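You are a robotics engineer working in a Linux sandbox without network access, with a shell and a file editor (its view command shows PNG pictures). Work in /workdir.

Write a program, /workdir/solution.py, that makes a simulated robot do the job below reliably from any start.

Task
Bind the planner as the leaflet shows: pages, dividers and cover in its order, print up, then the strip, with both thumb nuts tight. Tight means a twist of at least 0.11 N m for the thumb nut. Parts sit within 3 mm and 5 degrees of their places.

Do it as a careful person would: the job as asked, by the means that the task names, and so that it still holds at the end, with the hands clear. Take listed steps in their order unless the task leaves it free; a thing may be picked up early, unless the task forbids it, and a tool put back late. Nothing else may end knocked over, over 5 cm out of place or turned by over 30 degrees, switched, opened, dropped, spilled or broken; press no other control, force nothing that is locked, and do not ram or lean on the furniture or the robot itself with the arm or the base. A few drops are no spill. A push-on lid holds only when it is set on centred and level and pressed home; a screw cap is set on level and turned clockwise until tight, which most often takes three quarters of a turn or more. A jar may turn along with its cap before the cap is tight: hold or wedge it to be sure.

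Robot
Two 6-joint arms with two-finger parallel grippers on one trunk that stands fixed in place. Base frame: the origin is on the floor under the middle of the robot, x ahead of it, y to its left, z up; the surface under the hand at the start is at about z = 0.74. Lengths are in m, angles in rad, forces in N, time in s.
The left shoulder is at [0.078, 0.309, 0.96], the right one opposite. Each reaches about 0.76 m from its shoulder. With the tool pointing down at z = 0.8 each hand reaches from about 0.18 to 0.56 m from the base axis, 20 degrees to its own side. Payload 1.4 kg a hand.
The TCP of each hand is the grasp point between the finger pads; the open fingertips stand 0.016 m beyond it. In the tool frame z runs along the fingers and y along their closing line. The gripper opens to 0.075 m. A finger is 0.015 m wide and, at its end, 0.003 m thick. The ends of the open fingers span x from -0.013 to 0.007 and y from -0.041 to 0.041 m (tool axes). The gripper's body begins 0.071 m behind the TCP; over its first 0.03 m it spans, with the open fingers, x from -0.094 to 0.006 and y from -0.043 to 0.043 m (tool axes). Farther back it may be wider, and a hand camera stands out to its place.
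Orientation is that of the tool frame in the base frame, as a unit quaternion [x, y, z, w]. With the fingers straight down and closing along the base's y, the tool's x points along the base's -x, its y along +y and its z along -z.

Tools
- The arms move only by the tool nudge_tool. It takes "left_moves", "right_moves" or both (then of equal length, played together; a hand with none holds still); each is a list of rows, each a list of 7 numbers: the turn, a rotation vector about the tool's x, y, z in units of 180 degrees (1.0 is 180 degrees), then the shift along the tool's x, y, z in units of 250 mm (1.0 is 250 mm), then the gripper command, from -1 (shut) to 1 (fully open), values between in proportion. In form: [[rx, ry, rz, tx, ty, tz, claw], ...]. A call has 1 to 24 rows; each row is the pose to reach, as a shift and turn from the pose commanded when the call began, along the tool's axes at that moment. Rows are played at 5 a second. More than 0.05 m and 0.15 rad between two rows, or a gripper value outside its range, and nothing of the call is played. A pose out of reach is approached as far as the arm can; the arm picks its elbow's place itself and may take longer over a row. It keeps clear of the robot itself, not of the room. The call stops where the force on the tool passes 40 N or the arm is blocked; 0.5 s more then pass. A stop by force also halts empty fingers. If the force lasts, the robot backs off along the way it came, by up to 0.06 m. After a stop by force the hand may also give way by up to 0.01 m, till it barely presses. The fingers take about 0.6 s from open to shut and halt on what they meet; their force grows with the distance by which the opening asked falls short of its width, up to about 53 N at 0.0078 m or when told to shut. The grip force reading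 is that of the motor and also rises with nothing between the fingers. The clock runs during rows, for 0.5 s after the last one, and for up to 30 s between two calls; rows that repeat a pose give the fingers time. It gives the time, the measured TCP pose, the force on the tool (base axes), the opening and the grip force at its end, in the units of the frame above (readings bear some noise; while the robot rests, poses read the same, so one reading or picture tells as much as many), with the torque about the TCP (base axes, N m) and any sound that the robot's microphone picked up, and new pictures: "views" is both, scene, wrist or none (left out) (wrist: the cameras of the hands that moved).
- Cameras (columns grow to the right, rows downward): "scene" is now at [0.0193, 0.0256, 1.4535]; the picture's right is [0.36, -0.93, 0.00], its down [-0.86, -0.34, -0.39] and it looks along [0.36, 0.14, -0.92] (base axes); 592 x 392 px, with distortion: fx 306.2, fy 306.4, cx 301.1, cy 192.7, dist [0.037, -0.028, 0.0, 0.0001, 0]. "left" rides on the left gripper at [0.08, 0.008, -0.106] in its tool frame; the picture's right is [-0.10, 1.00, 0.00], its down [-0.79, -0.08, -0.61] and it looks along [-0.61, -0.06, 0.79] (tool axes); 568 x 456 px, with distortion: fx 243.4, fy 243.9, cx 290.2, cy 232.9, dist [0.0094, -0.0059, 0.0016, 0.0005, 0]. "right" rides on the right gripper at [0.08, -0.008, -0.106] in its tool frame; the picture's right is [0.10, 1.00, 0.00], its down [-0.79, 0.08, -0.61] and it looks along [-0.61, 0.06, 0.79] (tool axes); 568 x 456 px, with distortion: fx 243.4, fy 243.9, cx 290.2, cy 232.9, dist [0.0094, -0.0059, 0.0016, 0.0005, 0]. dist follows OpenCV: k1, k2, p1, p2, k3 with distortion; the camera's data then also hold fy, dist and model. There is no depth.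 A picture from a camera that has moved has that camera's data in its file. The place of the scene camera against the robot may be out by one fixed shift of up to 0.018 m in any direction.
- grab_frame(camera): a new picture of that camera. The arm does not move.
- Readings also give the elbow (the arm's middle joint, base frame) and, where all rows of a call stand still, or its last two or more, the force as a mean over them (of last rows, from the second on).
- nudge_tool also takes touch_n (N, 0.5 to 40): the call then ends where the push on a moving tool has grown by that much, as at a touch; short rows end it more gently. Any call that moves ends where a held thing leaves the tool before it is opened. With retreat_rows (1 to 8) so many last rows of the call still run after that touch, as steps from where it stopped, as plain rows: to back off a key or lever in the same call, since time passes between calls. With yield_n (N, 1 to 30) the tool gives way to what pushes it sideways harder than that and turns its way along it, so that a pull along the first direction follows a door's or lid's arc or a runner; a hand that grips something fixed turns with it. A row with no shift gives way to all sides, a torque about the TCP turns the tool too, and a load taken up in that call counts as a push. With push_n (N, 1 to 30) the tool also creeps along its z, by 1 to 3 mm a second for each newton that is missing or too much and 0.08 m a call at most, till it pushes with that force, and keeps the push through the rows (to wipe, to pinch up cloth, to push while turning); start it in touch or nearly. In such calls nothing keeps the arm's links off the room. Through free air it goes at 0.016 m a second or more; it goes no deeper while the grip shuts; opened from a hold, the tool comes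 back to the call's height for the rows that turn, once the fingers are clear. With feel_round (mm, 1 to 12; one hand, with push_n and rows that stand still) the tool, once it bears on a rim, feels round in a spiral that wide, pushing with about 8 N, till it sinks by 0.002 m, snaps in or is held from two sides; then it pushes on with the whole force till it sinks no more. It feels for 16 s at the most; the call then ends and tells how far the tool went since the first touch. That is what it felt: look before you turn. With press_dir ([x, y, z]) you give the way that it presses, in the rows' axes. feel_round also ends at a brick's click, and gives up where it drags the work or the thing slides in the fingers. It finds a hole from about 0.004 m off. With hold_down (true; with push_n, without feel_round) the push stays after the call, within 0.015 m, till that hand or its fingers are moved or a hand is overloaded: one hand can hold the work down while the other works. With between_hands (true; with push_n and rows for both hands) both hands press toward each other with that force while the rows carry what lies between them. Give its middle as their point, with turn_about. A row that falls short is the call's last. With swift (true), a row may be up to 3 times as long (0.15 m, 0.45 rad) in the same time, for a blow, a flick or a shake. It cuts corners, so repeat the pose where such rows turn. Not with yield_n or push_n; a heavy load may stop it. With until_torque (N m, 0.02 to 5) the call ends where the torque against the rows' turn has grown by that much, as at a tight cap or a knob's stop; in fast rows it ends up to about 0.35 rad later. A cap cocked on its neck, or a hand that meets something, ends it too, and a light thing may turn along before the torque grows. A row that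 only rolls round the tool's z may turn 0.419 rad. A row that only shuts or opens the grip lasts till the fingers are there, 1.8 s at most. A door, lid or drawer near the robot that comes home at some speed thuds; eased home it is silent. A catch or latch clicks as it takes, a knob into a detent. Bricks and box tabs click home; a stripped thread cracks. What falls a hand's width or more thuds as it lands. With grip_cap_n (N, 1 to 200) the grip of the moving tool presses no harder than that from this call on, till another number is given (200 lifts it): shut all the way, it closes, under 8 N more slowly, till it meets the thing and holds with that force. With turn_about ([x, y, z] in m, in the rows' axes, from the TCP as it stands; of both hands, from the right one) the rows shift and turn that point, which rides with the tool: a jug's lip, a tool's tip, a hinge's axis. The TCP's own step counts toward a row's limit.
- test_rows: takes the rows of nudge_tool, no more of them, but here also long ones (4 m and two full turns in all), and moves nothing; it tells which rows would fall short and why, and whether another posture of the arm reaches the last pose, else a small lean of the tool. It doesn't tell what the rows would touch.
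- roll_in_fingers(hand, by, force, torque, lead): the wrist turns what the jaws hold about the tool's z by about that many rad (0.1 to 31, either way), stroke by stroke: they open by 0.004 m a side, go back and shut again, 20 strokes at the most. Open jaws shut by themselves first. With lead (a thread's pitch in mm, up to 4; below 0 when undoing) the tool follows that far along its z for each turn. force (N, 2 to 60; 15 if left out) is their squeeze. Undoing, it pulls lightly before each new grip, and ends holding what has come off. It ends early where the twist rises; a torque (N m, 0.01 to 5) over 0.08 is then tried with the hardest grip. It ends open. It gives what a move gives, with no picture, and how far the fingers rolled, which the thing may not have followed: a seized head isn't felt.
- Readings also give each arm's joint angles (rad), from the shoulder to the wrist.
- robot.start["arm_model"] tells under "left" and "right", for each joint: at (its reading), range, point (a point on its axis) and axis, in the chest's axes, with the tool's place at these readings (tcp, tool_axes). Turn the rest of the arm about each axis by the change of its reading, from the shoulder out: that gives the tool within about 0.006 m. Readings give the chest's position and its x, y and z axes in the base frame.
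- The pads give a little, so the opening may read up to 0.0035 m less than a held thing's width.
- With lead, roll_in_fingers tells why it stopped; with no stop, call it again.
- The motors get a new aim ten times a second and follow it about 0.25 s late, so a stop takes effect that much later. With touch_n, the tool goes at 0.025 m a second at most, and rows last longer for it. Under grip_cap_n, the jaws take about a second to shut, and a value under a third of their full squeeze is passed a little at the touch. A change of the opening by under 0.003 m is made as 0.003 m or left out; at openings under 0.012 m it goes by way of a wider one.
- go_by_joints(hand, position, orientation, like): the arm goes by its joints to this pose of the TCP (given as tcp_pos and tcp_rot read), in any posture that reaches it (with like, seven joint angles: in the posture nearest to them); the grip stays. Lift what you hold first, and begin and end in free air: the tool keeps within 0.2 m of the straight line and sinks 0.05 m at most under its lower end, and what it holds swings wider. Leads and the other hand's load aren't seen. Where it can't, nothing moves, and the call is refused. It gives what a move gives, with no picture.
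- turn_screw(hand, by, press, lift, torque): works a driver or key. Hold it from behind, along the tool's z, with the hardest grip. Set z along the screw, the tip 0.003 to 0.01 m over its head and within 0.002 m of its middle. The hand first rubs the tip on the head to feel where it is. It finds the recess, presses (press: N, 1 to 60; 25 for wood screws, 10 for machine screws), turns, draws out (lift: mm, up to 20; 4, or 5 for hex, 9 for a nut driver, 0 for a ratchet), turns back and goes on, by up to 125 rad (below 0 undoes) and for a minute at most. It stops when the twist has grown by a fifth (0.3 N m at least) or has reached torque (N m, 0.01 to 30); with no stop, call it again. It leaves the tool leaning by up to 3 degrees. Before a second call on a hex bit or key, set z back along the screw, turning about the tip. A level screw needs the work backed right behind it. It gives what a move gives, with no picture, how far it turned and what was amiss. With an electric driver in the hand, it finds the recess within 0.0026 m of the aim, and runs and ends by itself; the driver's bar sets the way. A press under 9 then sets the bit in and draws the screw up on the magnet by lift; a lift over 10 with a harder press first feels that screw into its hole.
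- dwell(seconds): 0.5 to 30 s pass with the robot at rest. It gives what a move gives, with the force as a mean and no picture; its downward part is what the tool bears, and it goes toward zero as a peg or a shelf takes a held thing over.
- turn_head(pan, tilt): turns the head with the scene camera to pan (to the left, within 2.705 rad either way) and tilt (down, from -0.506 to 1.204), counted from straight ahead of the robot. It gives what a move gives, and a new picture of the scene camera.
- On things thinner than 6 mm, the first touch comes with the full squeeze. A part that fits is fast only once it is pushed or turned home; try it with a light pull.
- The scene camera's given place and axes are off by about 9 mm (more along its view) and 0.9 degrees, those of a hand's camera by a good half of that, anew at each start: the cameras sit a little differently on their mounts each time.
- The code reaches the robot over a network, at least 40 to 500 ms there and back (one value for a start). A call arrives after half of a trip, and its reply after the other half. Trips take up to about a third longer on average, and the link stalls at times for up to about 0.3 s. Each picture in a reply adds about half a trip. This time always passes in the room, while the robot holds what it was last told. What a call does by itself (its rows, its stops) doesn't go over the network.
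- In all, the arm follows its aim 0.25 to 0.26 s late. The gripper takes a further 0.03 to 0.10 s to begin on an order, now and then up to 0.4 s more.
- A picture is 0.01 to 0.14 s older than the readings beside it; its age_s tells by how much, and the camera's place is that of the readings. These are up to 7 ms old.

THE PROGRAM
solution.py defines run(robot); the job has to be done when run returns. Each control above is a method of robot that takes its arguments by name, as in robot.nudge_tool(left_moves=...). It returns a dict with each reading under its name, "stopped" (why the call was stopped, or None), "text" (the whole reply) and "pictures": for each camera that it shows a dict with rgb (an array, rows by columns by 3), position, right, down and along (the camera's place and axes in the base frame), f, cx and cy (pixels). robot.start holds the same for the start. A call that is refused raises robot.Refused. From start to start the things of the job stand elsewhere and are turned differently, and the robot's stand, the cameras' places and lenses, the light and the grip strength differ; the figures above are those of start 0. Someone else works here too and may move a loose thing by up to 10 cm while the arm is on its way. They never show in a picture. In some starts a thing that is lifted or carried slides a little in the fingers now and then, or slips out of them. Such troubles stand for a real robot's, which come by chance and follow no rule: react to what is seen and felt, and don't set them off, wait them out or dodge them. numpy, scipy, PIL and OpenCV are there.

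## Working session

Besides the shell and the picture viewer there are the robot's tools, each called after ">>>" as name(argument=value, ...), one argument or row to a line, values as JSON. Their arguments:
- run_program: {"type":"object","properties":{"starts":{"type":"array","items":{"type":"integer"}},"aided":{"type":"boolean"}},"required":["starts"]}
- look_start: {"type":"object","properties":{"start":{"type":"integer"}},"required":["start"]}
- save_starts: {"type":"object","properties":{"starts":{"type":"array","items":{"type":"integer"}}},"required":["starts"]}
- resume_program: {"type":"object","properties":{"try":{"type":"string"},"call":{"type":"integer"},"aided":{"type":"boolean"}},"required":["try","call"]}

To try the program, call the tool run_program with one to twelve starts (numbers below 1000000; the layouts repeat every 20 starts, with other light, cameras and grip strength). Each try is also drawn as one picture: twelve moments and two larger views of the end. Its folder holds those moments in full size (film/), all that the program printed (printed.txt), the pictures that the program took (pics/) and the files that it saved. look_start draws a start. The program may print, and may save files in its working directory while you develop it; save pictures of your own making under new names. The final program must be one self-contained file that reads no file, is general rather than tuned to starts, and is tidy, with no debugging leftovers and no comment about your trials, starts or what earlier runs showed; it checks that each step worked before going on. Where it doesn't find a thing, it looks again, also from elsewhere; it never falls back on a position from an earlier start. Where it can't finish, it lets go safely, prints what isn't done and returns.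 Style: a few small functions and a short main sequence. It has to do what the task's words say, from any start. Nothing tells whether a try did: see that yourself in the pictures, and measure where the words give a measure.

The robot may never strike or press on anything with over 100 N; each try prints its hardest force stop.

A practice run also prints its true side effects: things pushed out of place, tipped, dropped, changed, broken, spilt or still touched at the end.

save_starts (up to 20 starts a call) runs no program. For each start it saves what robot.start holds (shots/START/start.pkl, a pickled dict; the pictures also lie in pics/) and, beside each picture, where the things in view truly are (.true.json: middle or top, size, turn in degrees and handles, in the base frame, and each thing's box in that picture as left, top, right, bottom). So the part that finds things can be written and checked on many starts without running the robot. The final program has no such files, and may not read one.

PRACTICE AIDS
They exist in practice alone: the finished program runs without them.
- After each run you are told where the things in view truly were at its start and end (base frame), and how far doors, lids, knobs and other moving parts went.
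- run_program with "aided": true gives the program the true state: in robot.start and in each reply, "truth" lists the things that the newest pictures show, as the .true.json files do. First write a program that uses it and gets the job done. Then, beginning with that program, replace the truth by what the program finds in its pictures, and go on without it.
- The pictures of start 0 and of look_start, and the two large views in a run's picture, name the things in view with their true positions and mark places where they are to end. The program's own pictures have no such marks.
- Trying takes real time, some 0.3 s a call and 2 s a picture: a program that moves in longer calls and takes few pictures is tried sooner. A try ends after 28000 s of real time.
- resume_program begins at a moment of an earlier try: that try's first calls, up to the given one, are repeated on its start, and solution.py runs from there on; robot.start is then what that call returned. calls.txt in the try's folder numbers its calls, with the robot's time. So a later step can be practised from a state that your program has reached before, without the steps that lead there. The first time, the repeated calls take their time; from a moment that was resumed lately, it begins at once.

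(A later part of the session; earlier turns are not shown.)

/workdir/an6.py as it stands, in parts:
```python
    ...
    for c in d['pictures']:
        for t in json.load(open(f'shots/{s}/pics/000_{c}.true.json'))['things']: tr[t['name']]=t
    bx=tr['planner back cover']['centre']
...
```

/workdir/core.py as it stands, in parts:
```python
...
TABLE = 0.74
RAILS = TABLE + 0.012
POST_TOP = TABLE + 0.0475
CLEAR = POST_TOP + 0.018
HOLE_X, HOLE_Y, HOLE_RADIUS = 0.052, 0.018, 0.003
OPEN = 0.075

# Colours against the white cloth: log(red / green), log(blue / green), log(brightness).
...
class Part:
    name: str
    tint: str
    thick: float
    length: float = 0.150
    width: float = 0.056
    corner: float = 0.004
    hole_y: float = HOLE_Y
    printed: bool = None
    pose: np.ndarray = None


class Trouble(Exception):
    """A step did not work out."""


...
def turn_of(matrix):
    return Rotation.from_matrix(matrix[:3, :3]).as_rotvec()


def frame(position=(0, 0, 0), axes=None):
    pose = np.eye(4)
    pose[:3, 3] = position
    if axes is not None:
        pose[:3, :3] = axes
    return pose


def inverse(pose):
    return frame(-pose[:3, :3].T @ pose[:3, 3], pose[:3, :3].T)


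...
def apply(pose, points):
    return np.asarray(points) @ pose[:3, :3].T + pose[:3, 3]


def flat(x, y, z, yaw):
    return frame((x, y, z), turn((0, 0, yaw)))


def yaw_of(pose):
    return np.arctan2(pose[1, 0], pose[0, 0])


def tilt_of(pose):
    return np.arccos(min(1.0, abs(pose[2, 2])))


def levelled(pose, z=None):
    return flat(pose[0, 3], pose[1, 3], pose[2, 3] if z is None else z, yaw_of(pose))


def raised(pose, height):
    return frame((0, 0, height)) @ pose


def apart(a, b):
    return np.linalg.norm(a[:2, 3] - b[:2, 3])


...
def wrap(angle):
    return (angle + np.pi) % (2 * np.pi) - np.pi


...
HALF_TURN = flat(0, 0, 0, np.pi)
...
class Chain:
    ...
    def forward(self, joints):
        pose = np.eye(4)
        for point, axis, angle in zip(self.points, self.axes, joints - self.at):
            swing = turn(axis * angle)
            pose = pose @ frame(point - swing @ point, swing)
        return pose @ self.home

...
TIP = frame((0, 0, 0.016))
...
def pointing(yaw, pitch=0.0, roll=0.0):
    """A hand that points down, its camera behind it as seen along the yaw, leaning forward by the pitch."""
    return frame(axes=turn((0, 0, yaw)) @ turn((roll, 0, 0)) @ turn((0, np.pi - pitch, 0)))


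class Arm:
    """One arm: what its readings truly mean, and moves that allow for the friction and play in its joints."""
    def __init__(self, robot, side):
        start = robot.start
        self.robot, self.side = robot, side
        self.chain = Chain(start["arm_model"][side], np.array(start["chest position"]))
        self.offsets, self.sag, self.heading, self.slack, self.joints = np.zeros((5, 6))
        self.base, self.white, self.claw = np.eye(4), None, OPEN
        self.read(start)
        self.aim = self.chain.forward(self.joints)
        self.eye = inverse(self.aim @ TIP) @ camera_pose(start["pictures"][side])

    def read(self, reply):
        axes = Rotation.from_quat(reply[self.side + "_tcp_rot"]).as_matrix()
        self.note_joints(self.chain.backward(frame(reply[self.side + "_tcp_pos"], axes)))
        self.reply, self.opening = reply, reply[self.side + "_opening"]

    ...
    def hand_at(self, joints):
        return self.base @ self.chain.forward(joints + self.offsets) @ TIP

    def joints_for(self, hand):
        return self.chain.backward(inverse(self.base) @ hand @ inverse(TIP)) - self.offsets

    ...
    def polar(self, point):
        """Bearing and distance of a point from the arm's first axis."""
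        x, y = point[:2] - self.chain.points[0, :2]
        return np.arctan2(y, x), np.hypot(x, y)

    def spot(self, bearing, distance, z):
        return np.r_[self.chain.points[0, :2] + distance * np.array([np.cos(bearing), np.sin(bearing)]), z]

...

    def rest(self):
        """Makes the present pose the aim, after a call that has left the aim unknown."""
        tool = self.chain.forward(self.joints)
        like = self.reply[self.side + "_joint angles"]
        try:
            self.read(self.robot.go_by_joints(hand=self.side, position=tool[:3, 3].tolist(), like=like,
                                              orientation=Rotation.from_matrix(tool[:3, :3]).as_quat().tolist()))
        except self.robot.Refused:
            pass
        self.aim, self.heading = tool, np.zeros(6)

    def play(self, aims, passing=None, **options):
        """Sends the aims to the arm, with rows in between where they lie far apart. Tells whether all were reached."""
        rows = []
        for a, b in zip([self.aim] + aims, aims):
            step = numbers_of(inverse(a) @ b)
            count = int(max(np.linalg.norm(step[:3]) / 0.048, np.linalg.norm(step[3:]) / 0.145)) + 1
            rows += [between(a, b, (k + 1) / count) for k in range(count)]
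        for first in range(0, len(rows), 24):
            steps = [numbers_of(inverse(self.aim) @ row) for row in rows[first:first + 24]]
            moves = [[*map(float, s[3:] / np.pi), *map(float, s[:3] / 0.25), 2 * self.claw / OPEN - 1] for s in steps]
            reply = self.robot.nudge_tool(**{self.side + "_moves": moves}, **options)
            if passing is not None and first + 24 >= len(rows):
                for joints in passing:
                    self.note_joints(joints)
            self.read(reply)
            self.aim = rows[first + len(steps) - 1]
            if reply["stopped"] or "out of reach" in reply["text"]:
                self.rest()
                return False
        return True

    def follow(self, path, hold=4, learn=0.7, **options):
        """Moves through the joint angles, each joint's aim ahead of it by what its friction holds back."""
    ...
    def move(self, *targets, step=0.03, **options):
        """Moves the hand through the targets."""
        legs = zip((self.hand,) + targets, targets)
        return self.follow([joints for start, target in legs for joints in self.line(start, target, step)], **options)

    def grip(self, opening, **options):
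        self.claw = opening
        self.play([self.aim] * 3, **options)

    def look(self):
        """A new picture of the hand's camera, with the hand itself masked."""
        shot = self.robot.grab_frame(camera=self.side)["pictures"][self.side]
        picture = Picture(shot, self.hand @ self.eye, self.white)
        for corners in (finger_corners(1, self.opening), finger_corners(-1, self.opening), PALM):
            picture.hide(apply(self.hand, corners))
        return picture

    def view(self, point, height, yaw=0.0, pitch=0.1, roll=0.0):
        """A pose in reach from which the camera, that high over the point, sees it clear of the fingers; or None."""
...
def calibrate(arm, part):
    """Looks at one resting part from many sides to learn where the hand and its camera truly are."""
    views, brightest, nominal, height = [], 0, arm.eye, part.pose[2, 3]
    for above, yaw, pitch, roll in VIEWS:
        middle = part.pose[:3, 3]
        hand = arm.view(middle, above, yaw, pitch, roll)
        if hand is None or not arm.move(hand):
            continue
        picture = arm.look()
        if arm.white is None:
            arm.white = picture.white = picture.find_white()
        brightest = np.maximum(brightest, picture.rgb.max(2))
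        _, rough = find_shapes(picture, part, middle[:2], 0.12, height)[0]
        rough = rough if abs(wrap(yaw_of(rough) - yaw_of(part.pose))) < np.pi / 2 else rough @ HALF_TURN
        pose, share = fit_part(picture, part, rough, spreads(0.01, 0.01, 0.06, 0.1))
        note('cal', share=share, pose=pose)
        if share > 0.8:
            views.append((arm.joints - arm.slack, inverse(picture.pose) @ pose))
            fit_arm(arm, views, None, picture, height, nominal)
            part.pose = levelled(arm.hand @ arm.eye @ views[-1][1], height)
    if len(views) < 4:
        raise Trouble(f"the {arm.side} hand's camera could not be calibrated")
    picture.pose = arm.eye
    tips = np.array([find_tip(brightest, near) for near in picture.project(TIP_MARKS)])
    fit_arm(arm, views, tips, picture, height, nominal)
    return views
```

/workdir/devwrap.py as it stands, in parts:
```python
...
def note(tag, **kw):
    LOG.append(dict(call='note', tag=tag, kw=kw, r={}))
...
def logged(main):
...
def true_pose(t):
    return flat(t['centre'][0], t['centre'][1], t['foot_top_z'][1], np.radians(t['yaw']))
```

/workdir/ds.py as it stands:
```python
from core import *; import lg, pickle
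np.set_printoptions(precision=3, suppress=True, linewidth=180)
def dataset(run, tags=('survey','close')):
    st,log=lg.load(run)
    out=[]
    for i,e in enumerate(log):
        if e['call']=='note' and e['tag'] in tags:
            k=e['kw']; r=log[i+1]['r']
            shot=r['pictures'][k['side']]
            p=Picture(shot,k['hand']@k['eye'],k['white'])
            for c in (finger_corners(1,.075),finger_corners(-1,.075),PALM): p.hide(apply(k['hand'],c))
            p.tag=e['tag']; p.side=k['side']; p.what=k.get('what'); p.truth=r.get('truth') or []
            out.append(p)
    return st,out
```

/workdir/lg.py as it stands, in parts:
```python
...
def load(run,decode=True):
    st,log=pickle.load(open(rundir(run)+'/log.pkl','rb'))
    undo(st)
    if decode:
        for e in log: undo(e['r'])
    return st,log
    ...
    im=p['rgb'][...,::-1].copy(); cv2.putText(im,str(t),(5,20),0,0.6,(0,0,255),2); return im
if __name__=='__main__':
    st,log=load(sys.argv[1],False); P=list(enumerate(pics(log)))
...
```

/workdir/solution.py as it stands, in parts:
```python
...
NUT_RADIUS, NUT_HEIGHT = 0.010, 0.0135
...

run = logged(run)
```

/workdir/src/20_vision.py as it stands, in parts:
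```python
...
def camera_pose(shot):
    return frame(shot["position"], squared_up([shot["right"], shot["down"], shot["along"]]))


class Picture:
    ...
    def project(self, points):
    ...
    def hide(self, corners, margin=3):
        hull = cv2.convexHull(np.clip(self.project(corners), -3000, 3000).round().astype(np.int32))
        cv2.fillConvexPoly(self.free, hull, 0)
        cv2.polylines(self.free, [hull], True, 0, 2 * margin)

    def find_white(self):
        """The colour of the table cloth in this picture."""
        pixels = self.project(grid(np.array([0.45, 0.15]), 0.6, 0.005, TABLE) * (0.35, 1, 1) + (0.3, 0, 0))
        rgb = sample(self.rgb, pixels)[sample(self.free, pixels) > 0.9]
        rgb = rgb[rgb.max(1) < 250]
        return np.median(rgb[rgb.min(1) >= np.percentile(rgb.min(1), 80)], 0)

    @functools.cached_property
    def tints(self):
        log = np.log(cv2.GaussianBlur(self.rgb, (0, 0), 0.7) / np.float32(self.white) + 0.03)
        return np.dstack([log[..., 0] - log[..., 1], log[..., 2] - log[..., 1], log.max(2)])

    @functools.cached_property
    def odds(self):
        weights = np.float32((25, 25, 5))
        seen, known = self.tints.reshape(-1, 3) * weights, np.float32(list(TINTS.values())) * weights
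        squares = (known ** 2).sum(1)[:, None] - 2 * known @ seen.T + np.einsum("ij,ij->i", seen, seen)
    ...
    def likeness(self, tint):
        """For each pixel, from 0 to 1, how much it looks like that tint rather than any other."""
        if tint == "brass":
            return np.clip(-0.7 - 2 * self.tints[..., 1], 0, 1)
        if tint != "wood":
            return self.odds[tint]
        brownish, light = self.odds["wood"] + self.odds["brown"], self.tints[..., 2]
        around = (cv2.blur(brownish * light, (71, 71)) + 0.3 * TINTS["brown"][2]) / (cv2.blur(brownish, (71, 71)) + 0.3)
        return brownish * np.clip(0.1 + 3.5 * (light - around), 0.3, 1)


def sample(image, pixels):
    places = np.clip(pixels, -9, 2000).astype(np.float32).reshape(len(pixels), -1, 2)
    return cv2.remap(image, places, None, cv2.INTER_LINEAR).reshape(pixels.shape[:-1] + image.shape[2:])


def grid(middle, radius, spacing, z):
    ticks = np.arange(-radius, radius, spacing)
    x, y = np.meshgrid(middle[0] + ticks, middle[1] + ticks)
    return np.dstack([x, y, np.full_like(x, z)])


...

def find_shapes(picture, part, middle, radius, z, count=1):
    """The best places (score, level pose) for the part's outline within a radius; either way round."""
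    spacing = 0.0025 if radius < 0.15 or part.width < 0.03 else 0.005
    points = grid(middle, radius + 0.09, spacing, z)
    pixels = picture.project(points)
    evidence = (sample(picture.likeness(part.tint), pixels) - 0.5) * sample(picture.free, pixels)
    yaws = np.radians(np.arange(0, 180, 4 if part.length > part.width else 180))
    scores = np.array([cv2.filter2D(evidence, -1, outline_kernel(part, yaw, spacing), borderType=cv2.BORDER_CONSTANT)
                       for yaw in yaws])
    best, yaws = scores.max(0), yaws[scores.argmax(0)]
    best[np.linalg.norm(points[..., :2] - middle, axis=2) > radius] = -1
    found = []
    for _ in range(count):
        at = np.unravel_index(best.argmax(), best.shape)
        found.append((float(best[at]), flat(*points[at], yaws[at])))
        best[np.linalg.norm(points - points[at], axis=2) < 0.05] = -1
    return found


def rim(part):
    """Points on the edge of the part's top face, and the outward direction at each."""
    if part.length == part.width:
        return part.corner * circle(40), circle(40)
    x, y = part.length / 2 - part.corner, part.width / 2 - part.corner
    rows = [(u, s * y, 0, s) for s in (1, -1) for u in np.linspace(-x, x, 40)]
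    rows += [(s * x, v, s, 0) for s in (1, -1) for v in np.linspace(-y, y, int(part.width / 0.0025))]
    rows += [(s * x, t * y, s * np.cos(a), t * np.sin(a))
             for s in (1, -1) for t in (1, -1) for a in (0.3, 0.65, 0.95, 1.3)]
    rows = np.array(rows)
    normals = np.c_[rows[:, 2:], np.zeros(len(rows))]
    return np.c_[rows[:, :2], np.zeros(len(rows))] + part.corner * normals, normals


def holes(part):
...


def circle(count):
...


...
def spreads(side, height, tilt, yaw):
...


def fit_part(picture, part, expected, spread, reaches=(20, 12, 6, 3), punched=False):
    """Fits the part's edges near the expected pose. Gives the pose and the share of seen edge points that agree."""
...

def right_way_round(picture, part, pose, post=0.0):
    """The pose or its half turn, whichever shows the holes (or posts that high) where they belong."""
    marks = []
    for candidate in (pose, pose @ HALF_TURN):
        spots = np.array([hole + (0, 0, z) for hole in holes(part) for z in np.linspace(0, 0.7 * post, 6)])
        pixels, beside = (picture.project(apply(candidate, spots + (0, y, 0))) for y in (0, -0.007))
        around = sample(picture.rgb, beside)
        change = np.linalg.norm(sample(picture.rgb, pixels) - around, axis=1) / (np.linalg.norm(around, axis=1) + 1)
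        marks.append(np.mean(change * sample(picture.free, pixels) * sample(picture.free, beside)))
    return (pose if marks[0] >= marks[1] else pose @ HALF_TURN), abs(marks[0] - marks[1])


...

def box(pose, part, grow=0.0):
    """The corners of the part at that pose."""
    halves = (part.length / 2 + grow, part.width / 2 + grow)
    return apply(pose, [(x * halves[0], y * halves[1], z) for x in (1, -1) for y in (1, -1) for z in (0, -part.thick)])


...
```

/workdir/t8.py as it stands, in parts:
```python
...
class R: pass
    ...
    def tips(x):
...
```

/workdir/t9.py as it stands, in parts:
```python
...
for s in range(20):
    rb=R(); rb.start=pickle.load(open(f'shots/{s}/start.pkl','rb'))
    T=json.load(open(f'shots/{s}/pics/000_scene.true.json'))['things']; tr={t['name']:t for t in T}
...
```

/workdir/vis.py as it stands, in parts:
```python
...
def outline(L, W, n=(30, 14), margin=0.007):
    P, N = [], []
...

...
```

```bash
cd /workdir
python3 - <<'EOF'
import re
p='src/20_vision.py'; s=open(p).read()
s=s.replace("np.clip(0.1 + 3.5 * (light - around), 0.3, 1)","np.clip(0.1 + 3.5 * (light - around), 0.2, 1)")
a=s.index('@functools.cache\ndef outline_kernel'); b=s.index('def find_shapes')
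s=s[:a]+'''def beyond(part, pose, points):
    """How far the points lie outside the part's outline."""
    local = abs(apply(inverse(pose), points)[..., :2]) - (part.length / 2, part.width / 2) + part.corner
    return np.linalg.norm(np.maximum(local, 0), axis=-1) - part.corner


@functools.cache
def outline_kernel(part, yaw, spacing):
    """Weights that add up a part's face and take off the band around it."""
    half = int((part.length / 2 + 0.017) / spacing)
    outside = beyond(part, flat(0, 0, 0, yaw), grid((spacing / 2,) * 2, (half + 0.5) * spacing - 1e-6, spacing, 0))
    face, band = outside < 0, (outside > 0.002) & (outside < 0.010)
    return np.float32(face / face.sum() - band / band.sum())


'''+s[b:]
s=s.replace('''    best[np.linalg.norm(points[..., :2] - middle, axis=2) > radius] = -1
''','''    best[(np.linalg.norm(points[..., :2] - middle, axis=2) > radius) | (points[..., 0] > FAR_EDGE)] = -1
''')
a=s.index('def right_way_round'); b=s.index('def box(pose')
s=s[:a]+'''def face_colours(picture, part, pose):
    face = grid((0, 0), 0.5, 0.02, 0) * (part.length - 0.02, part.width - 0.008, 0)
    pixels = picture.project(apply(pose, face))
    return sample(picture.rgb, pixels)[sample(picture.free, pixels) > 0.99]


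def shows_print(picture, part, pose):
    """Whether there is white print on the part's face."""
    rgb = face_colours(picture, part, pose)
    rgb = rgb / np.median(rgb, 0)
    return np.mean((rgb[:, 1] > 1.2 * rgb[:, 2]) & (rgb[:, 2] > 0.95)) > 0.04


def hole_marks(picture, part, pose):
    """How clearly the holes, or the posts that stand in them, show where the pose puts them."""
    post = POST_TOP - pose[2, 3]
    if part.on_posts and post > 0.012:
        spots = np.array([hole + (0, 0, z) for hole in holes(part) for z in np.linspace(0.002, 0.7 * post, 6)])
        brass = np.clip(-0.2 - 2 * picture.tints[..., 1], 0, 1) * picture.free
        return sample(brass, picture.project(apply(pose, spots))).mean()
    face = np.median(face_colours(picture, part, pose), 0)
    spots = holes(part)[:, None] + np.vstack([0.0008 * circle(8), 0.006 * circle(8)])
    pixels = picture.project(apply(pose, spots))
    odd = np.linalg.norm(sample(picture.rgb, pixels) - face, axis=2) / np.linalg.norm(face)
    return np.mean((odd[:, :8].mean(1) - odd[:, 8:].mean(1)) * sample(picture.free, pixels).min(1))


'''+s[b:]
open(p,'w').write(s)
p='src/10_head.py'; s=open(p).read()
s=s.replace('''    printed: bool = None
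''','''    printed: bool = False
    on_posts: bool = False
''')
s=s.replace('''RAILS = TABLE + 0.012
''','''TRAY, RAILS = TABLE + 0.004, TABLE + 0.012
FAR_EDGE = 0.66
''')
open(p,'w').write(s)
EOF
cat > src/40_find.py <<'EOF'


# ---------------------------------------------------------------- finding things

def matches(picture, part, middle, radius, count=1):
    """Where the part is seen within the radius, best first, as (quality, pose)."""
    found = []
    for score, pose in find_shapes(picture, part, middle, radius, part.pose[2, 3], count):
        if score < 0.35:
            break
        if part.tint == "brass":
            pose, share = fit_part(picture, part, pose, spreads(0.01, 0.0005, 0.001, 0.001), reaches=(6, 3))
            found.append((share * (score - 0.15), pose))
            continue
        pose, share = fit_part(picture, part, pose, spreads(0.01, 0.008, 0.02, 0.05), reaches=(10, 5, 3))
        if share < 0.5 or part.tint == "purple" and shows_print(picture, part, pose) != part.printed:
            continue
        marks, pose = max(((hole_marks(picture, part, p), p) for p in (pose, pose @ HALF_TURN)), key=lambda m: m[0])
        note('match', name=part.name, score=score, share=share, marks=marks, pose=pose)
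        found.append((share * score * np.clip(0.5 + 4 * marks, 0.5, 1), pose))
    return sorted([match for match in found if match[0] > 0.4], key=lambda match: -match[0])


def survey_matches(pictures, part, count=2):
    found = []
    for picture in pictures:
        ray = picture.pose[:3, :3] @ (0, -0.3, 1)
        middle = picture.pose[:3, 3] + ray * (TABLE - picture.pose[2, 3]) / ray[2]
        found += matches(picture, part, middle[:2], 0.26, count)
    return sorted(found, key=lambda match: -match[0])
EOF
cat > build.py <<'EOF'
import glob,sys,re
src=''.join(open(f).read() for f in sorted(glob.glob('/workdir/src/*.py')))
open('/workdir/core.py','w').write(src+'\n\ndef note(tag, **kw): pass\n')
if len(sys.argv)>1:
    if sys.argv[1]=='final': open('/workdir/solution.py','w').write(re.sub(r'(?m)^ *note\(.*\n','',src))
    else: open('/workdir/solution.py','w').write(src+'\n\n'+open('/workdir/devwrap.py').read()+'\n\n'+''.join(open(f).read() for f in sys.argv[1:] if f!='dev')+'\n\nrun = logged(run)\n')
EOF
python3 build.py
cat > t11.py <<'EOF'
from ds import *
import core
parts={'planner back cover':Part('back','purple',.0025,on_posts=True),'planner front cover':Part('front','purple',.002,printed=True),'binding strip':Part('strip','wood',.005,width=.018,hole_y=0),'thumb nut':Part('nut','brass',.0125,.02,.02,.01),
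'yellow page block':Part('yP','pale yellow',.008),'pink divider':Part('pD','pink',.002)}
for s in (0,3,6,9,12,15):
    st,P=dataset(f'015_start{s}',('survey',))
    truth={}
    for p in P:
        for t in p.truth: truth.setdefault(t['name'],[]).append(t)
    for n,part in parts.items():
        part.pose=flat(0,0,(TABLE if n in('planner back cover','thumb nut') else RAILS)+part.thick,0)
        row=[]
        for q,F in survey_matches(P,part,3 if part.name=='nut' else 2):
            t=min(truth[n],key=lambda t:np.linalg.norm(np.array(t['centre'][:2])-F[:2,3]))
            d=np.linalg.norm(np.array(t['centre'][:2])-F[:2,3])
            w=abs(wrap(yaw_of(F)-np.radians(t['yaw'])))>.2 and part.name not in('nut','strip')
            row.append('%s%s%.2f'%('' if d<.025 else 'X',"W"*int(w),q))
        print(s,part.name,' '.join(row),end=' | ')
    print()
EOF
time python3 t11.py
```

```text
0 back 0.83 0.80 0.68 0.59 | 0 front 0.79 0.59 | 0 strip 0.57 0.54 | 0 nut 0.72 0.53 0.53 0.52 0.48 0.43 | 0 yP 0.69 0.60 | 0 pD 0.90 | 
3 back 0.89 0.60 | 3 front 0.76 0.75 0.46 | 3 strip 0.45 | 3 nut 0.48 0.46 0.42 | 3 yP 0.90 0.80 0.71 0.71 0.69 0.53 | 3 pD 0.83 0.75 | 
6 back 0.69 0.58 0.54 | 6 front 0.81 0.44 | 6 strip 0.54 0.47 0.43 | 6 nut 0.54 0.52 0.52 0.52 0.51 0.50 0.49 0.47 0.47 | 6 yP 0.93 0.86 | 6 pD 0.88 0.82 0.58 | 
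9 back 0.81 0.69 0.61 | 9 front 0.82 0.68 0.59 | 9 strip 0.58 | 9 nut 0.64 0.60 0.58 0.51 0.47 0.42 | 9 yP 0.96 0.86 0.55 | 9 pD 0.89 | 
12 back 0.72 0.58 | 12 front 0.81 0.79 | 12 strip 0.53 0.43 | 12 nut 0.64 0.61 0.60 0.60 0.54 0.49 0.46 0.40 | 12 yP 0.93 | 12 pD 0.91 0.89 0.82 | 
15 back 0.91 0.91 0.88 | 15 front 0.80 0.76 0.71 0.66 | 15 strip 0.54 | 15 nut 0.66 0.56 0.56 0.54 0.52 0.50 0.49 0.46 | 15 yP 0.91 0.70 | 15 pD 0.92 | 
real	2m34.489s
user	2m37.693s
sys	0m1.550s
```

```bash
cd /workdir && python3 - <<'EOF'
p='src/10_head.py'; s=open(p).read()
s=s.replace('''    pose: np.ndarray = None
''','''    pose: np.ndarray = None

    @property
    def round(self):
        return self.length == self.width
''')
open(p,'w').write(s)
p='src/20_vision.py'; s=open(p).read()
s=s.replace("4 if part.length > part.width else 180","180 if part.round else 4").replace("if part.length == part.width:","if part.round:")
open(p,'w').write(s)
p='src/30_arm.py'; s=open(p).read()
s=s.replace('''    def grip(self, opening''','''    def travel(self, target, **options):
        """Goes up clear of the posts, across and down to the target."""
        here = self.hand
        over = [raised(hand, CLEAR - hand[2, 3]) for hand in (here, target) if hand[2, 3] < CLEAR]
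        near = apart(here, target) < 0.025 and np.linalg.norm(turn_of(inverse(here) @ target)) < 0.2
        return self.move(*([] if near else over), target, **options)

    def home_in(self, target):
        """Comes down on the target with every joint in motion, which ends most closely where it is meant to."""
        joints = self.joints_for(target)
        back = self.joints_for(raised(target, 0.015)) - joints
        back = np.where(back < -1e-4, -1, 1) * np.maximum(abs(back), 0.018)
        self.move(self.hand_at(joints + back), hold=1)
        return self.follow([joints + share * back for share in (0.7, 0.45, 0.25, 0.1, 0)], learn=0.5)

    def park(self):
        bearing = 0.7 if self.side == "left" else -0.7
        target = frame(self.spot(bearing, 0.28, 0.95)) @ pointing(bearing)
        if np.linalg.norm((self.hand - target)[:3, 3]) > 0.03:
            self.travel(target, hold=1, step=0.04)

    def grip(self, opening''')
s=s.replace('''    def rest(self):''','''    def ease(self, hand):
        """The room at the pose and on the way up from it; more than enough counts as enough."""
        room = min(self.room(hand), 0.25)
        return room if room < 0 else min(room, self.room(raised(hand, max(0.01, CLEAR - hand[2, 3]))))

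    def rest(self):''')
s=s.replace('''    return views
''','''    note('calibrated', side=arm.side, views=len(views), offsets=arm.offsets, base=arm.base, eye=arm.eye)
''')
s=s.replace('''        self.read(start)
        self.aim = self.chain.forward(self.joints)
        self.eye = inverse(self.aim @ TIP) @ camera_pose(start["pictures"][side])
''','''        self.read(start)
        self.eye = inverse(self.hand_at(self.joints)) @ camera_pose(start["pictures"][side])
        self.rest()
''')
open(p,'w').write(s)
EOF
cat > src/40_find.py <<'EOF'


# ---------------------------------------------------------------- finding things

LOOKOUTS = {"left": [(0.29, 0.5), (0.49, 0.5), (0.49, 0.22), (0.29, 0.22)],
            "right": [(0.29, -0.22), (0.49, -0.22), (0.49, 0.02), (0.29, 0.02)]}


class Bench:
    """The two arms and what is known about the things on the table."""

    def __init__(self, robot):
        self.arms = [Arm(robot, side) for side in LOOKOUTS]
        colours = ("green", "yellow", "pink")
        self.blocks = [Part(colour + " pages", "pale " + colour, 0.008) for colour in colours]
        self.dividers = [Part(colour + " divider", colour, 0.002) for colour in colours]
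        self.sheets = [*itertools.chain(*zip(self.blocks, self.dividers)), Part("front cover", "purple", 0.002, printed=True),
                       Part("strip", "wood", 0.005, width=0.018, hole_y=0.0)]
        self.nuts = [Part("thumb nut", "brass", NUT_HEIGHT, 0.02, 0.02, 0.01) for _ in range(2)]
        self.bound = [Part("back cover", "purple", 0.0025, on_posts=True)]
        self.trays, self.vacant = [], []

    def loose(self):
        return [part for part in self.sheets + self.nuts if not part.on_posts]

    def top(self):
        """The topmost full-size sheet on the posts; its pose stands for the whole planner."""
        return [part for part in self.bound if part.hole_y and not part.round][-1]

    def level(self, part):
        """The height at which the part's top face is looked for."""
        if part.on_posts:
            return TABLE + sum(under.thick for under in self.bound[:self.bound.index(part) + 1])
        return part.thick + (TABLE + 0.002 if part.round else RAILS)

    def use(self, arm):
        for other in self.arms:
            if other is not arm:
                other.park()
        return arm


def matches(picture, part, middle, radius, z, count=1):
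    """Where the part may lie within the radius, best first, as (quality, pose)."""
    found = []
    for score, pose in find_shapes(picture, part, middle[:2], radius, z, count):
        if score < 0.33:
            break
        if part.round:
            pose, share = fit_part(picture, part, pose, spreads(0.01, 0.0005, 0.001, 0.001), reaches=(6, 3))
            found.append((share * (score - 0.1), pose))
            continue
        pose, share = fit_part(picture, part, pose, spreads(0.01, 0.008, 0.03, 0.05), reaches=(10, 5, 3))
        if share > 0.5 and (part.tint != "purple" or shows_print(picture, part, pose) == part.printed):
            marks, pose = max(((hole_marks(picture, part, p), p) for p in (pose, pose @ HALF_TURN)), key=lambda m: m[0])
            found.append((share * score * np.clip(0.5 + 4 * marks, 0.5, 1), pose))
    return sorted([match for match in found if match[0] > 0.3], key=lambda match: -match[0])


def survey(bench, shift=0.0):
    """Pictures of the whole table, taken by both hands from above."""
    pictures = []
    for arm in bench.arms:
        for x, y in LOOKOUTS[bench.use(arm).side]:
            hand = arm.view(np.array((x + shift, y + shift, TABLE)), 0.31, 8 * shift, 0.1 + 0.15 * (x > 0.4))
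            if hand is not None:
                arm.travel(hand, step=0.04)
                pictures.append(arm.look())
    return pictures


def hints(bench, pictures, part):
    """The distinct places where the pictures seem to show the part, best first."""
    found, places = [], []
    for picture in pictures:
        ray = picture.pose[:3, :3] @ (0, -0.3, 1)
        middle = picture.pose[:3, 3] + ray * (TABLE - picture.pose[2, 3]) / ray[2]
        found += matches(picture, part, middle, 0.26, bench.level(part), 2 + part.round)
    for _, pose in sorted(found, key=lambda match: -match[0]):
        if all(apart(pose, place) > 0.03 for place in places):
            places.append(pose)
    note('hints', name=part.name, found=found)
    return places


def inspect(bench, part, hint, arm=None):
    """Takes a close look at the place. Tells whether the part is there or nearby, and notes its pose."""
    arm = bench.use(arm or min(bench.arms, key=lambda a: a.polar(hint[:3, 3])[1]))
    for _ in range(2):
        hand = arm.view(hint[:3, 3], 0.19)
        if hand is None:
            return False
        arm.travel(hand)
        picture = arm.look()
        if not part.on_posts:
            picture.hide(box(levelled(bench.top().pose, POST_TOP + 0.008), PLANNER))
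        found = [pose for quality, pose in matches(picture, part, hint[:3, 3], 0.12, bench.level(part), 2) if quality > 0.4]
        note('inspect', name=part.name, side=arm.side, hint=hint, found=found)
        if not found:
            return False
        part.pose = min(found, key=lambda pose: apart(pose, hint))
        if apart(part.pose, hint) < 0.03:
            break
        hint = part.pose
    return True


def locate(bench, part, arm=None):
    """Looks for the part where it was, then all over the table, then from other sides."""
    if part.pose is not None and inspect(bench, part, part.pose, arm):
        return
    for shift in (0.0, 0.05, -0.05):
        if any(inspect(bench, part, hint) for hint in hints(bench, survey(bench, shift), part)[:4]):
            return
    raise Missing(f"the {part.name} was not found")


def calibrate_on(bench, arm, parts):
    """Calibrates the arm on whichever of the parts it sees best."""
    for bearing in (0.4, 0.0, 0.8, -0.4):
        middle = bench.use(arm).spot(bearing, 0.35, TABLE)
        arm.travel(arm.view(middle, 0.33), step=0.04)
        picture = arm.look()
        picture.white = picture.find_white()
        found = [(quality - 2 * abs(arm.polar(pose[:3, 3])[1] - 0.36), part, pose) for part in parts
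                 for quality, pose in matches(picture, part, middle, 0.25, bench.level(part)) if quality > 0.45]
        if found:
            _, part, pose = max(found, key=lambda match: match[0])
            part.pose, arm.white = levelled(pose, bench.level(part)), picture.white
            if calibrate(arm, part):
                return
    raise Missing(f"the {arm.side} hand's camera could not be calibrated")


def take_stock(bench):
    """Calibrates both arms and finds the parts and their trays."""
    for arm, parts in zip(bench.arms, (bench.blocks, bench.dividers)):
        calibrate_on(bench, arm, parts)
    pictures = survey(bench)
    for part in bench.bound + bench.sheets:
        part.pose = next(iter(hints(bench, pictures, part)), None)
    for nut, pose in zip(bench.nuts, hints(bench, pictures, bench.nuts[0])):
        nut.pose = pose
    for part in bench.bound + bench.sheets + bench.nuts:
        if part.pose is None:
            locate(bench, part)
    for parts in (bench.blocks, bench.dividers):
        x, y, yaw = np.median([(*part.pose[:2, 3], yaw_of(part.pose)) for part in parts], 0)
        bench.trays.append(Part("tray", "grey", 0.012, 0.3, 0.28, pose=flat(x, y, RAILS, yaw) @ frame((0.056, 0, 0))))
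EOF
python3 - <<'EOF'
p='/workdir/src/10_head.py'; s=open(p).read()
s=s.replace('''class Trouble(Exception):
    """A step did not work out."""
''','''PLANNER = Part("planner", "purple", 0.05)


class Trouble(Exception):
    """A step did not work out and may be tried again."""


class Missing(Exception):
    """Something that the job needs is not to be had."""
''').replace('''OPEN = 0.075
''','''NUT_HEIGHT = 0.0135
OPEN = 0.075
''')
open(p,'w').write(s)
p='/workdir/src/30_arm.py'; s=open(p).read()
s=s.replace('''        if arm.white is None:
            arm.white = picture.white = picture.find_white()
''','')
s=s.replace('''        raise Trouble(f"the {arm.side} hand's camera could not be calibrated")
''','''        return False
''')
s=s.replace('''base=arm.base, eye=arm.eye)
''','''base=arm.base, eye=arm.eye)
    return True
''')
s=s.replace('''    """Looks at one resting part from many sides to learn where the hand and its camera truly are."""
    views, brightest, nominal, height = [], 0, arm.eye, part.pose[2, 3]''','''    """Looks at one resting part from many sides to learn where the hand and its camera truly are."""
    views, brightest, nominal, height = [], 0, arm.eye, part.pose[2, 3]''')
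open(p,'w').write(s)
EOF
cat > src/50_plan.py <<'EOF'


# ---------------------------------------------------------------- planning

ENOUGH = 0.05


def grasps(part, threading):
    """Ways to hold the part, as (awkwardness, hand's pose in the part's frame with the fingertips at its top face)."""
    if part.round:
        return [(0.1 * pitch, flat(0, 0, 0, yaw) @ pointing(0, pitch))
                for yaw in np.radians(range(0, 360, 15)) for pitch in ([0] if threading else [0, 0.2, 0.4, 0.55])]
    pitches = (0.26, 0.14, 0.4) if threading else (0.26, 0.14, 0.4, 0.52, 0.65)
    leans = [0] if threading else [0, 0.07, -0.07, 0.13, -0.13, 0.2, -0.2]
    return [(0.15 * abs(pitch - 0.26) + 0.5 * abs(lean),
             flat(0, 0, 0, flip) @ frame((-0.022, 0, 0.006 * np.sin(pitch))) @ pointing(0, pitch, lean))
            for flip, pitch, lean in itertools.product((0, np.pi), pitches, leans)]


def holds(bench, part, pose, threading):
    """The arms and grasps that can take the part from that pose, as (ease, awkwardness, arm, grasp)."""
    options = [(arm.ease(pose @ grasp), cost, arm, grasp) for arm in bench.arms for cost, grasp in grasps(part, threading)]
    return [option for option in options if option[0] > ENOUGH]


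def best_hold(options, goal):
    """Of the holds, the best (merit, arm, grasp) that also reaches the goal; the merit is -1 if there is none."""
    best = (-1, None, None)
    for ease, cost, arm, grasp in options:
        if ease - cost > best[0] and (ease := min(ease, arm.ease(goal @ grasp))) > ENOUGH and ease - cost > best[0]:
            best = (ease - cost, arm, grasp)
    return best


def over_posts(bench, part, planner=None):
    """The part's pose with its holes on the posts and its underside at their tips."""
    planner = bench.top().pose if planner is None else planner
    return levelled(planner, POST_TOP + part.thick) @ frame((0, HOLE_Y - part.hole_y, 0))


def clearance(bench, part, pose):
    """How far the part at that pose would be from the trays and from everything else."""
    points = apply(pose, rim(part)[0][::4])
    others = [other for other in bench.trays + bench.loose() + [bench.top()] if other is not part]
    return min(beyond(other, other.pose, points).min() for other in others)


def table_spots(bench, part, yaws):
    """Free poses for the part on the cloth between the trays, each with a demerit for being cramped."""
    middle = (bench.trays[0].pose[:3, 3] + bench.trays[1].pose[:3, 3]) / 2
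    poses = [flat(middle[0] + x, middle[1] + y, part.pose[2, 3], yaw) for x in np.arange(-0.06, 0.1, 0.03)
             for y in np.arange(-0.09, 0.1, 0.03) for yaw in yaws]
    spots = [(clearance(bench, part, pose), pose) for pose in poses]
    return [(4 * max(0, 0.04 - free), pose) for free, pose in spots if free > 0.015]


def work_pose(bench):
    """Where the planner should lie so that the arms can bring as much as possible straight to its posts."""
    top = bench.top()
    options = {part: holds(bench, part, part.pose, True) for part in bench.loose() if not part.round}
    options = {part: ways for part, ways in options.items() if ways}

    def merit(demerit, pose):
        sheets = [max(best_hold(ways, over_posts(bench, part, pose))[0], -0.1) for part, ways in options.items()]
        posts = [max(arm.ease(frame(post) @ pointing(arm.polar(post)[0])) for arm in bench.arms)
                 for post in apply(levelled(pose, POST_TOP), holes(top))]
        return np.mean(sheets or 0) + 0.3 * min(sheets or [0]) + min(min(posts), 0.15) - demerit

    here = (2 * max(0, 0.02 - clearance(bench, top, top.pose)) - 0.04, top.pose)
    return max([here] + table_spots(bench, top, np.radians(range(0, 360, 15))), key=lambda spot: merit(*spot))[1]
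EOF
python3 build.py
cat > t13.py <<'EOF'
from core import *; import pickle,json,time,core,sys
np.set_printoptions(precision=3, suppress=True, linewidth=180)
class R:
    Refused=ValueError
    def go_by_joints(s,**k): raise ValueError
def names(b):
    d={'planner back cover':b.bound[0],'planner front cover':b.sheets[6],'binding strip':b.sheets[7]}
    for p in b.blocks: d[p.name.replace('pages','page block')]=p
    for p in b.dividers: d[p.name]=p
    return d
def bench_of(s):
    rb=R(); rb.start=pickle.load(open(f'shots/{s}/start.pkl','rb'))
    T=[t for c in ('scene','left','right') for t in json.load(open(f'shots/{s}/pics/000_{c}.true.json'))['things']]; tr={t['name']:t for t in T}
    b=Bench(rb)
    for n,p in names(b).items():
        t=tr[n]; p.pose=flat(*t['centre'][:2],t['foot_top_z'][0]+p.thick,np.radians(t['yaw']))
    N={tuple(t['centre']) for t in T if t['name']=='thumb nut'}
    b.nuts=b.nuts[:len(N)]
    for p,c in zip(b.nuts,N): p.pose=flat(c[0],c[1],c[2]+.007,0)
    for parts in (b.blocks, b.dividers):
        x, y, yaw = np.median([(*part.pose[:2, 3], yaw_of(part.pose)) for part in parts], 0)
        b.trays.append(Part("tray", "grey", 0.012, 0.3, 0.28, pose=flat(x, y, RAILS, yaw) @ frame((0.056, 0, 0))))
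    return b
if __name__=='__main__':
  for s in range(int(sys.argv[1]),20,2):
    try: b=bench_of(s)
    except KeyError as e: print(s,'missing',e); continue
    t0=time.time(); W=work_pose(b); top=b.top()
    o=''
    for p in b.sheets:
        m,a,g=best_hold(holds(b,p,p.pose,True),over_posts(b,p,W))
        o+=' --     ' if a is None else ' %s%.2f%s/%.0f'%(a.side[0],m,'+' if abs(yaw_of(g@pointing(0)))<1 else '-',np.degrees(tilt_of(g)))
    m,a,g=best_hold(holds(b,top,top.pose,False),W)
    print('%2d %.0fs'%(s,time.time()-t0),W[:2,3],'%4.0f'%np.degrees(yaw_of(W)),'clr %.3f'%clearance(b,top,W),'move %.2f'%m,o,[len(holds(b,n,n.pose,True)) for n in b.nuts],flush=True)
EOF
(python3 t13.py 0 > v/a0.txt 2>&1 & python3 t13.py 1 > v/a1.txt 2>&1; wait); sort -n v/a0.txt v/a1.txt
```

```text
 0 7s [0.278 0.123]  -15 clr 0.044 move 0.07  l0.25+/15 r0.23+/8 l0.23+/8 l0.25+/15 l0.25+/15 l0.25+/15 l0.23+/8 r0.23-/8 [32, 17]
 1 7s [0.41  0.148]   60 clr 0.046 move 0.25  l0.25+/15 r0.23+/23 l0.25+/15 l0.25+/15 l0.25+/15 r0.23+/23 l0.09-/23 --      [0, 32]
 2 8s [0.343 0.042]    0 clr 0.049 move 0.25  l0.25+/15 r0.25+/15 l0.25+/15 l0.25+/15 l0.25+/15 r0.25+/15 l0.25+/15 r0.25+/15 [4, 2]
 3 4s [0.451 0.098]   30 clr 0.046 move 0.23  l0.25+/15 r0.23+/23 l0.25+/15 l0.23+/23 l0.25+/15 r0.23+/23 --      --      [32, 0]
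 4 5s [0.455 0.269]    0 clr 0.064 move -1.00  l0.25+/15 l0.25+/15 l0.25+/15 l0.25+/15 l0.23+/23 l0.25+/15 --      --      [9, 2]
 5 5s [0.394 0.129]   60 clr 0.040 move 0.25  l0.25+/15 r0.25+/15 l0.25+/15 l0.25+/15 l0.25+/15 r0.25+/15 l0.25-/15 r0.13+/15 [0, 1]
 6 6s [0.397 0.192]   60 clr 0.038 move 0.23  l0.25+/15 r0.12+/23 l0.25+/15 l0.25+/15 l0.25+/15 l0.25+/15 l0.11-/15 --      [0, 5]
 7 5s [0.407 0.241]    0 clr 0.054 move -1.00  l0.25+/15 l0.25+/15 l0.25+/15 l0.25+/15 l0.23+/15 l0.25+/15 --      --      [0, 11]
 8 7s [0.346 0.206] -105 clr 0.053 move 0.25  l0.25+/15 l0.23+/23 l0.25+/15 l0.25+/15 l0.25+/15 l0.25+/15 l0.25-/15 r0.17-/23 [13, 0]
 9 8s [0.356 0.085]  -45 clr 0.041 move 0.25  l0.25+/15 r0.25+/15 l0.25+/15 l0.25+/15 l0.25+/15 r0.25+/15 l0.25+/15 r0.24-/15 [16, 11]
10 8s [0.392 0.31 ]   80 clr 0.057 move 0.25  l0.25+/15 l0.25+/15 l0.25+/15 l0.25+/15 l0.25+/15 l0.25+/15 l0.23-/8 l0.25+/15 [23, 16]
11 9s [0.302 0.093]   45 clr 0.057 move 0.25  l0.25+/15 r0.22+/8 l0.23+/8 l0.25+/15 l0.25+/15 r0.25+/15 l0.25-/15 r0.23+/8 [17, 16]
12 7s [0.289 0.298]   90 clr 0.057 move 0.25  l0.25+/15 l0.25+/15 l0.25+/15 l0.25+/15 l0.25+/15 l0.25+/15 l0.25-/15 l0.25+/15 [19, 16]
13 9s [0.353 0.306]   90 clr 0.066 move 0.25  l0.25+/15 l0.25+/15 l0.25+/15 l0.25+/15 l0.25+/15 l0.25+/15 l0.22-/23 l0.23+/23 [16, 8]
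14 7s [0.386 0.183] -120 clr 0.035 move 0.23  l0.23+/8 l0.09+/23 l0.23+/8 l0.23+/8 l0.23+/8 l0.23+/8 --      r0.20-/23 [0, 2]
15 4s [0.348 0.131]   60 clr 0.049 move 0.25  l0.25+/15 r0.25+/15 l0.25+/15 l0.25+/15 l0.25+/15 r0.25+/15 l0.25-/15 r0.20+/8 [27, 11]
16 5s [0.389 0.171]   30 clr 0.047 move -1.00  l0.25+/15 r0.21+/23 l0.25+/15 l0.25+/15 l0.25+/15 l0.25+/15 l0.09+/8 --      [2, 0]
17 9s [0.298 0.192] -120 clr 0.041 move 0.25  l0.25+/15 l0.25+/15 l0.25+/15 l0.25+/15 l0.25+/15 l0.25+/15 l0.25-/15 r0.24-/15 [27, 12]
18 8s [0.353 0.102]    0 clr 0.059 move -1.00  l0.25+/15 r0.25+/15 l0.25+/15 l0.25+/15 l0.25+/15 l0.25+/15 l0.23+/8 r0.18+/8 [0, 17]
19 9s [0.33  0.117]   45 clr 0.041 move 0.23  l0.25+/15 r0.25+/15 l0.25+/15 l0.25+/15 l0.25+/15 l0.25+/15 l0.23-/8 r0.18+/8 [32, 9]
```

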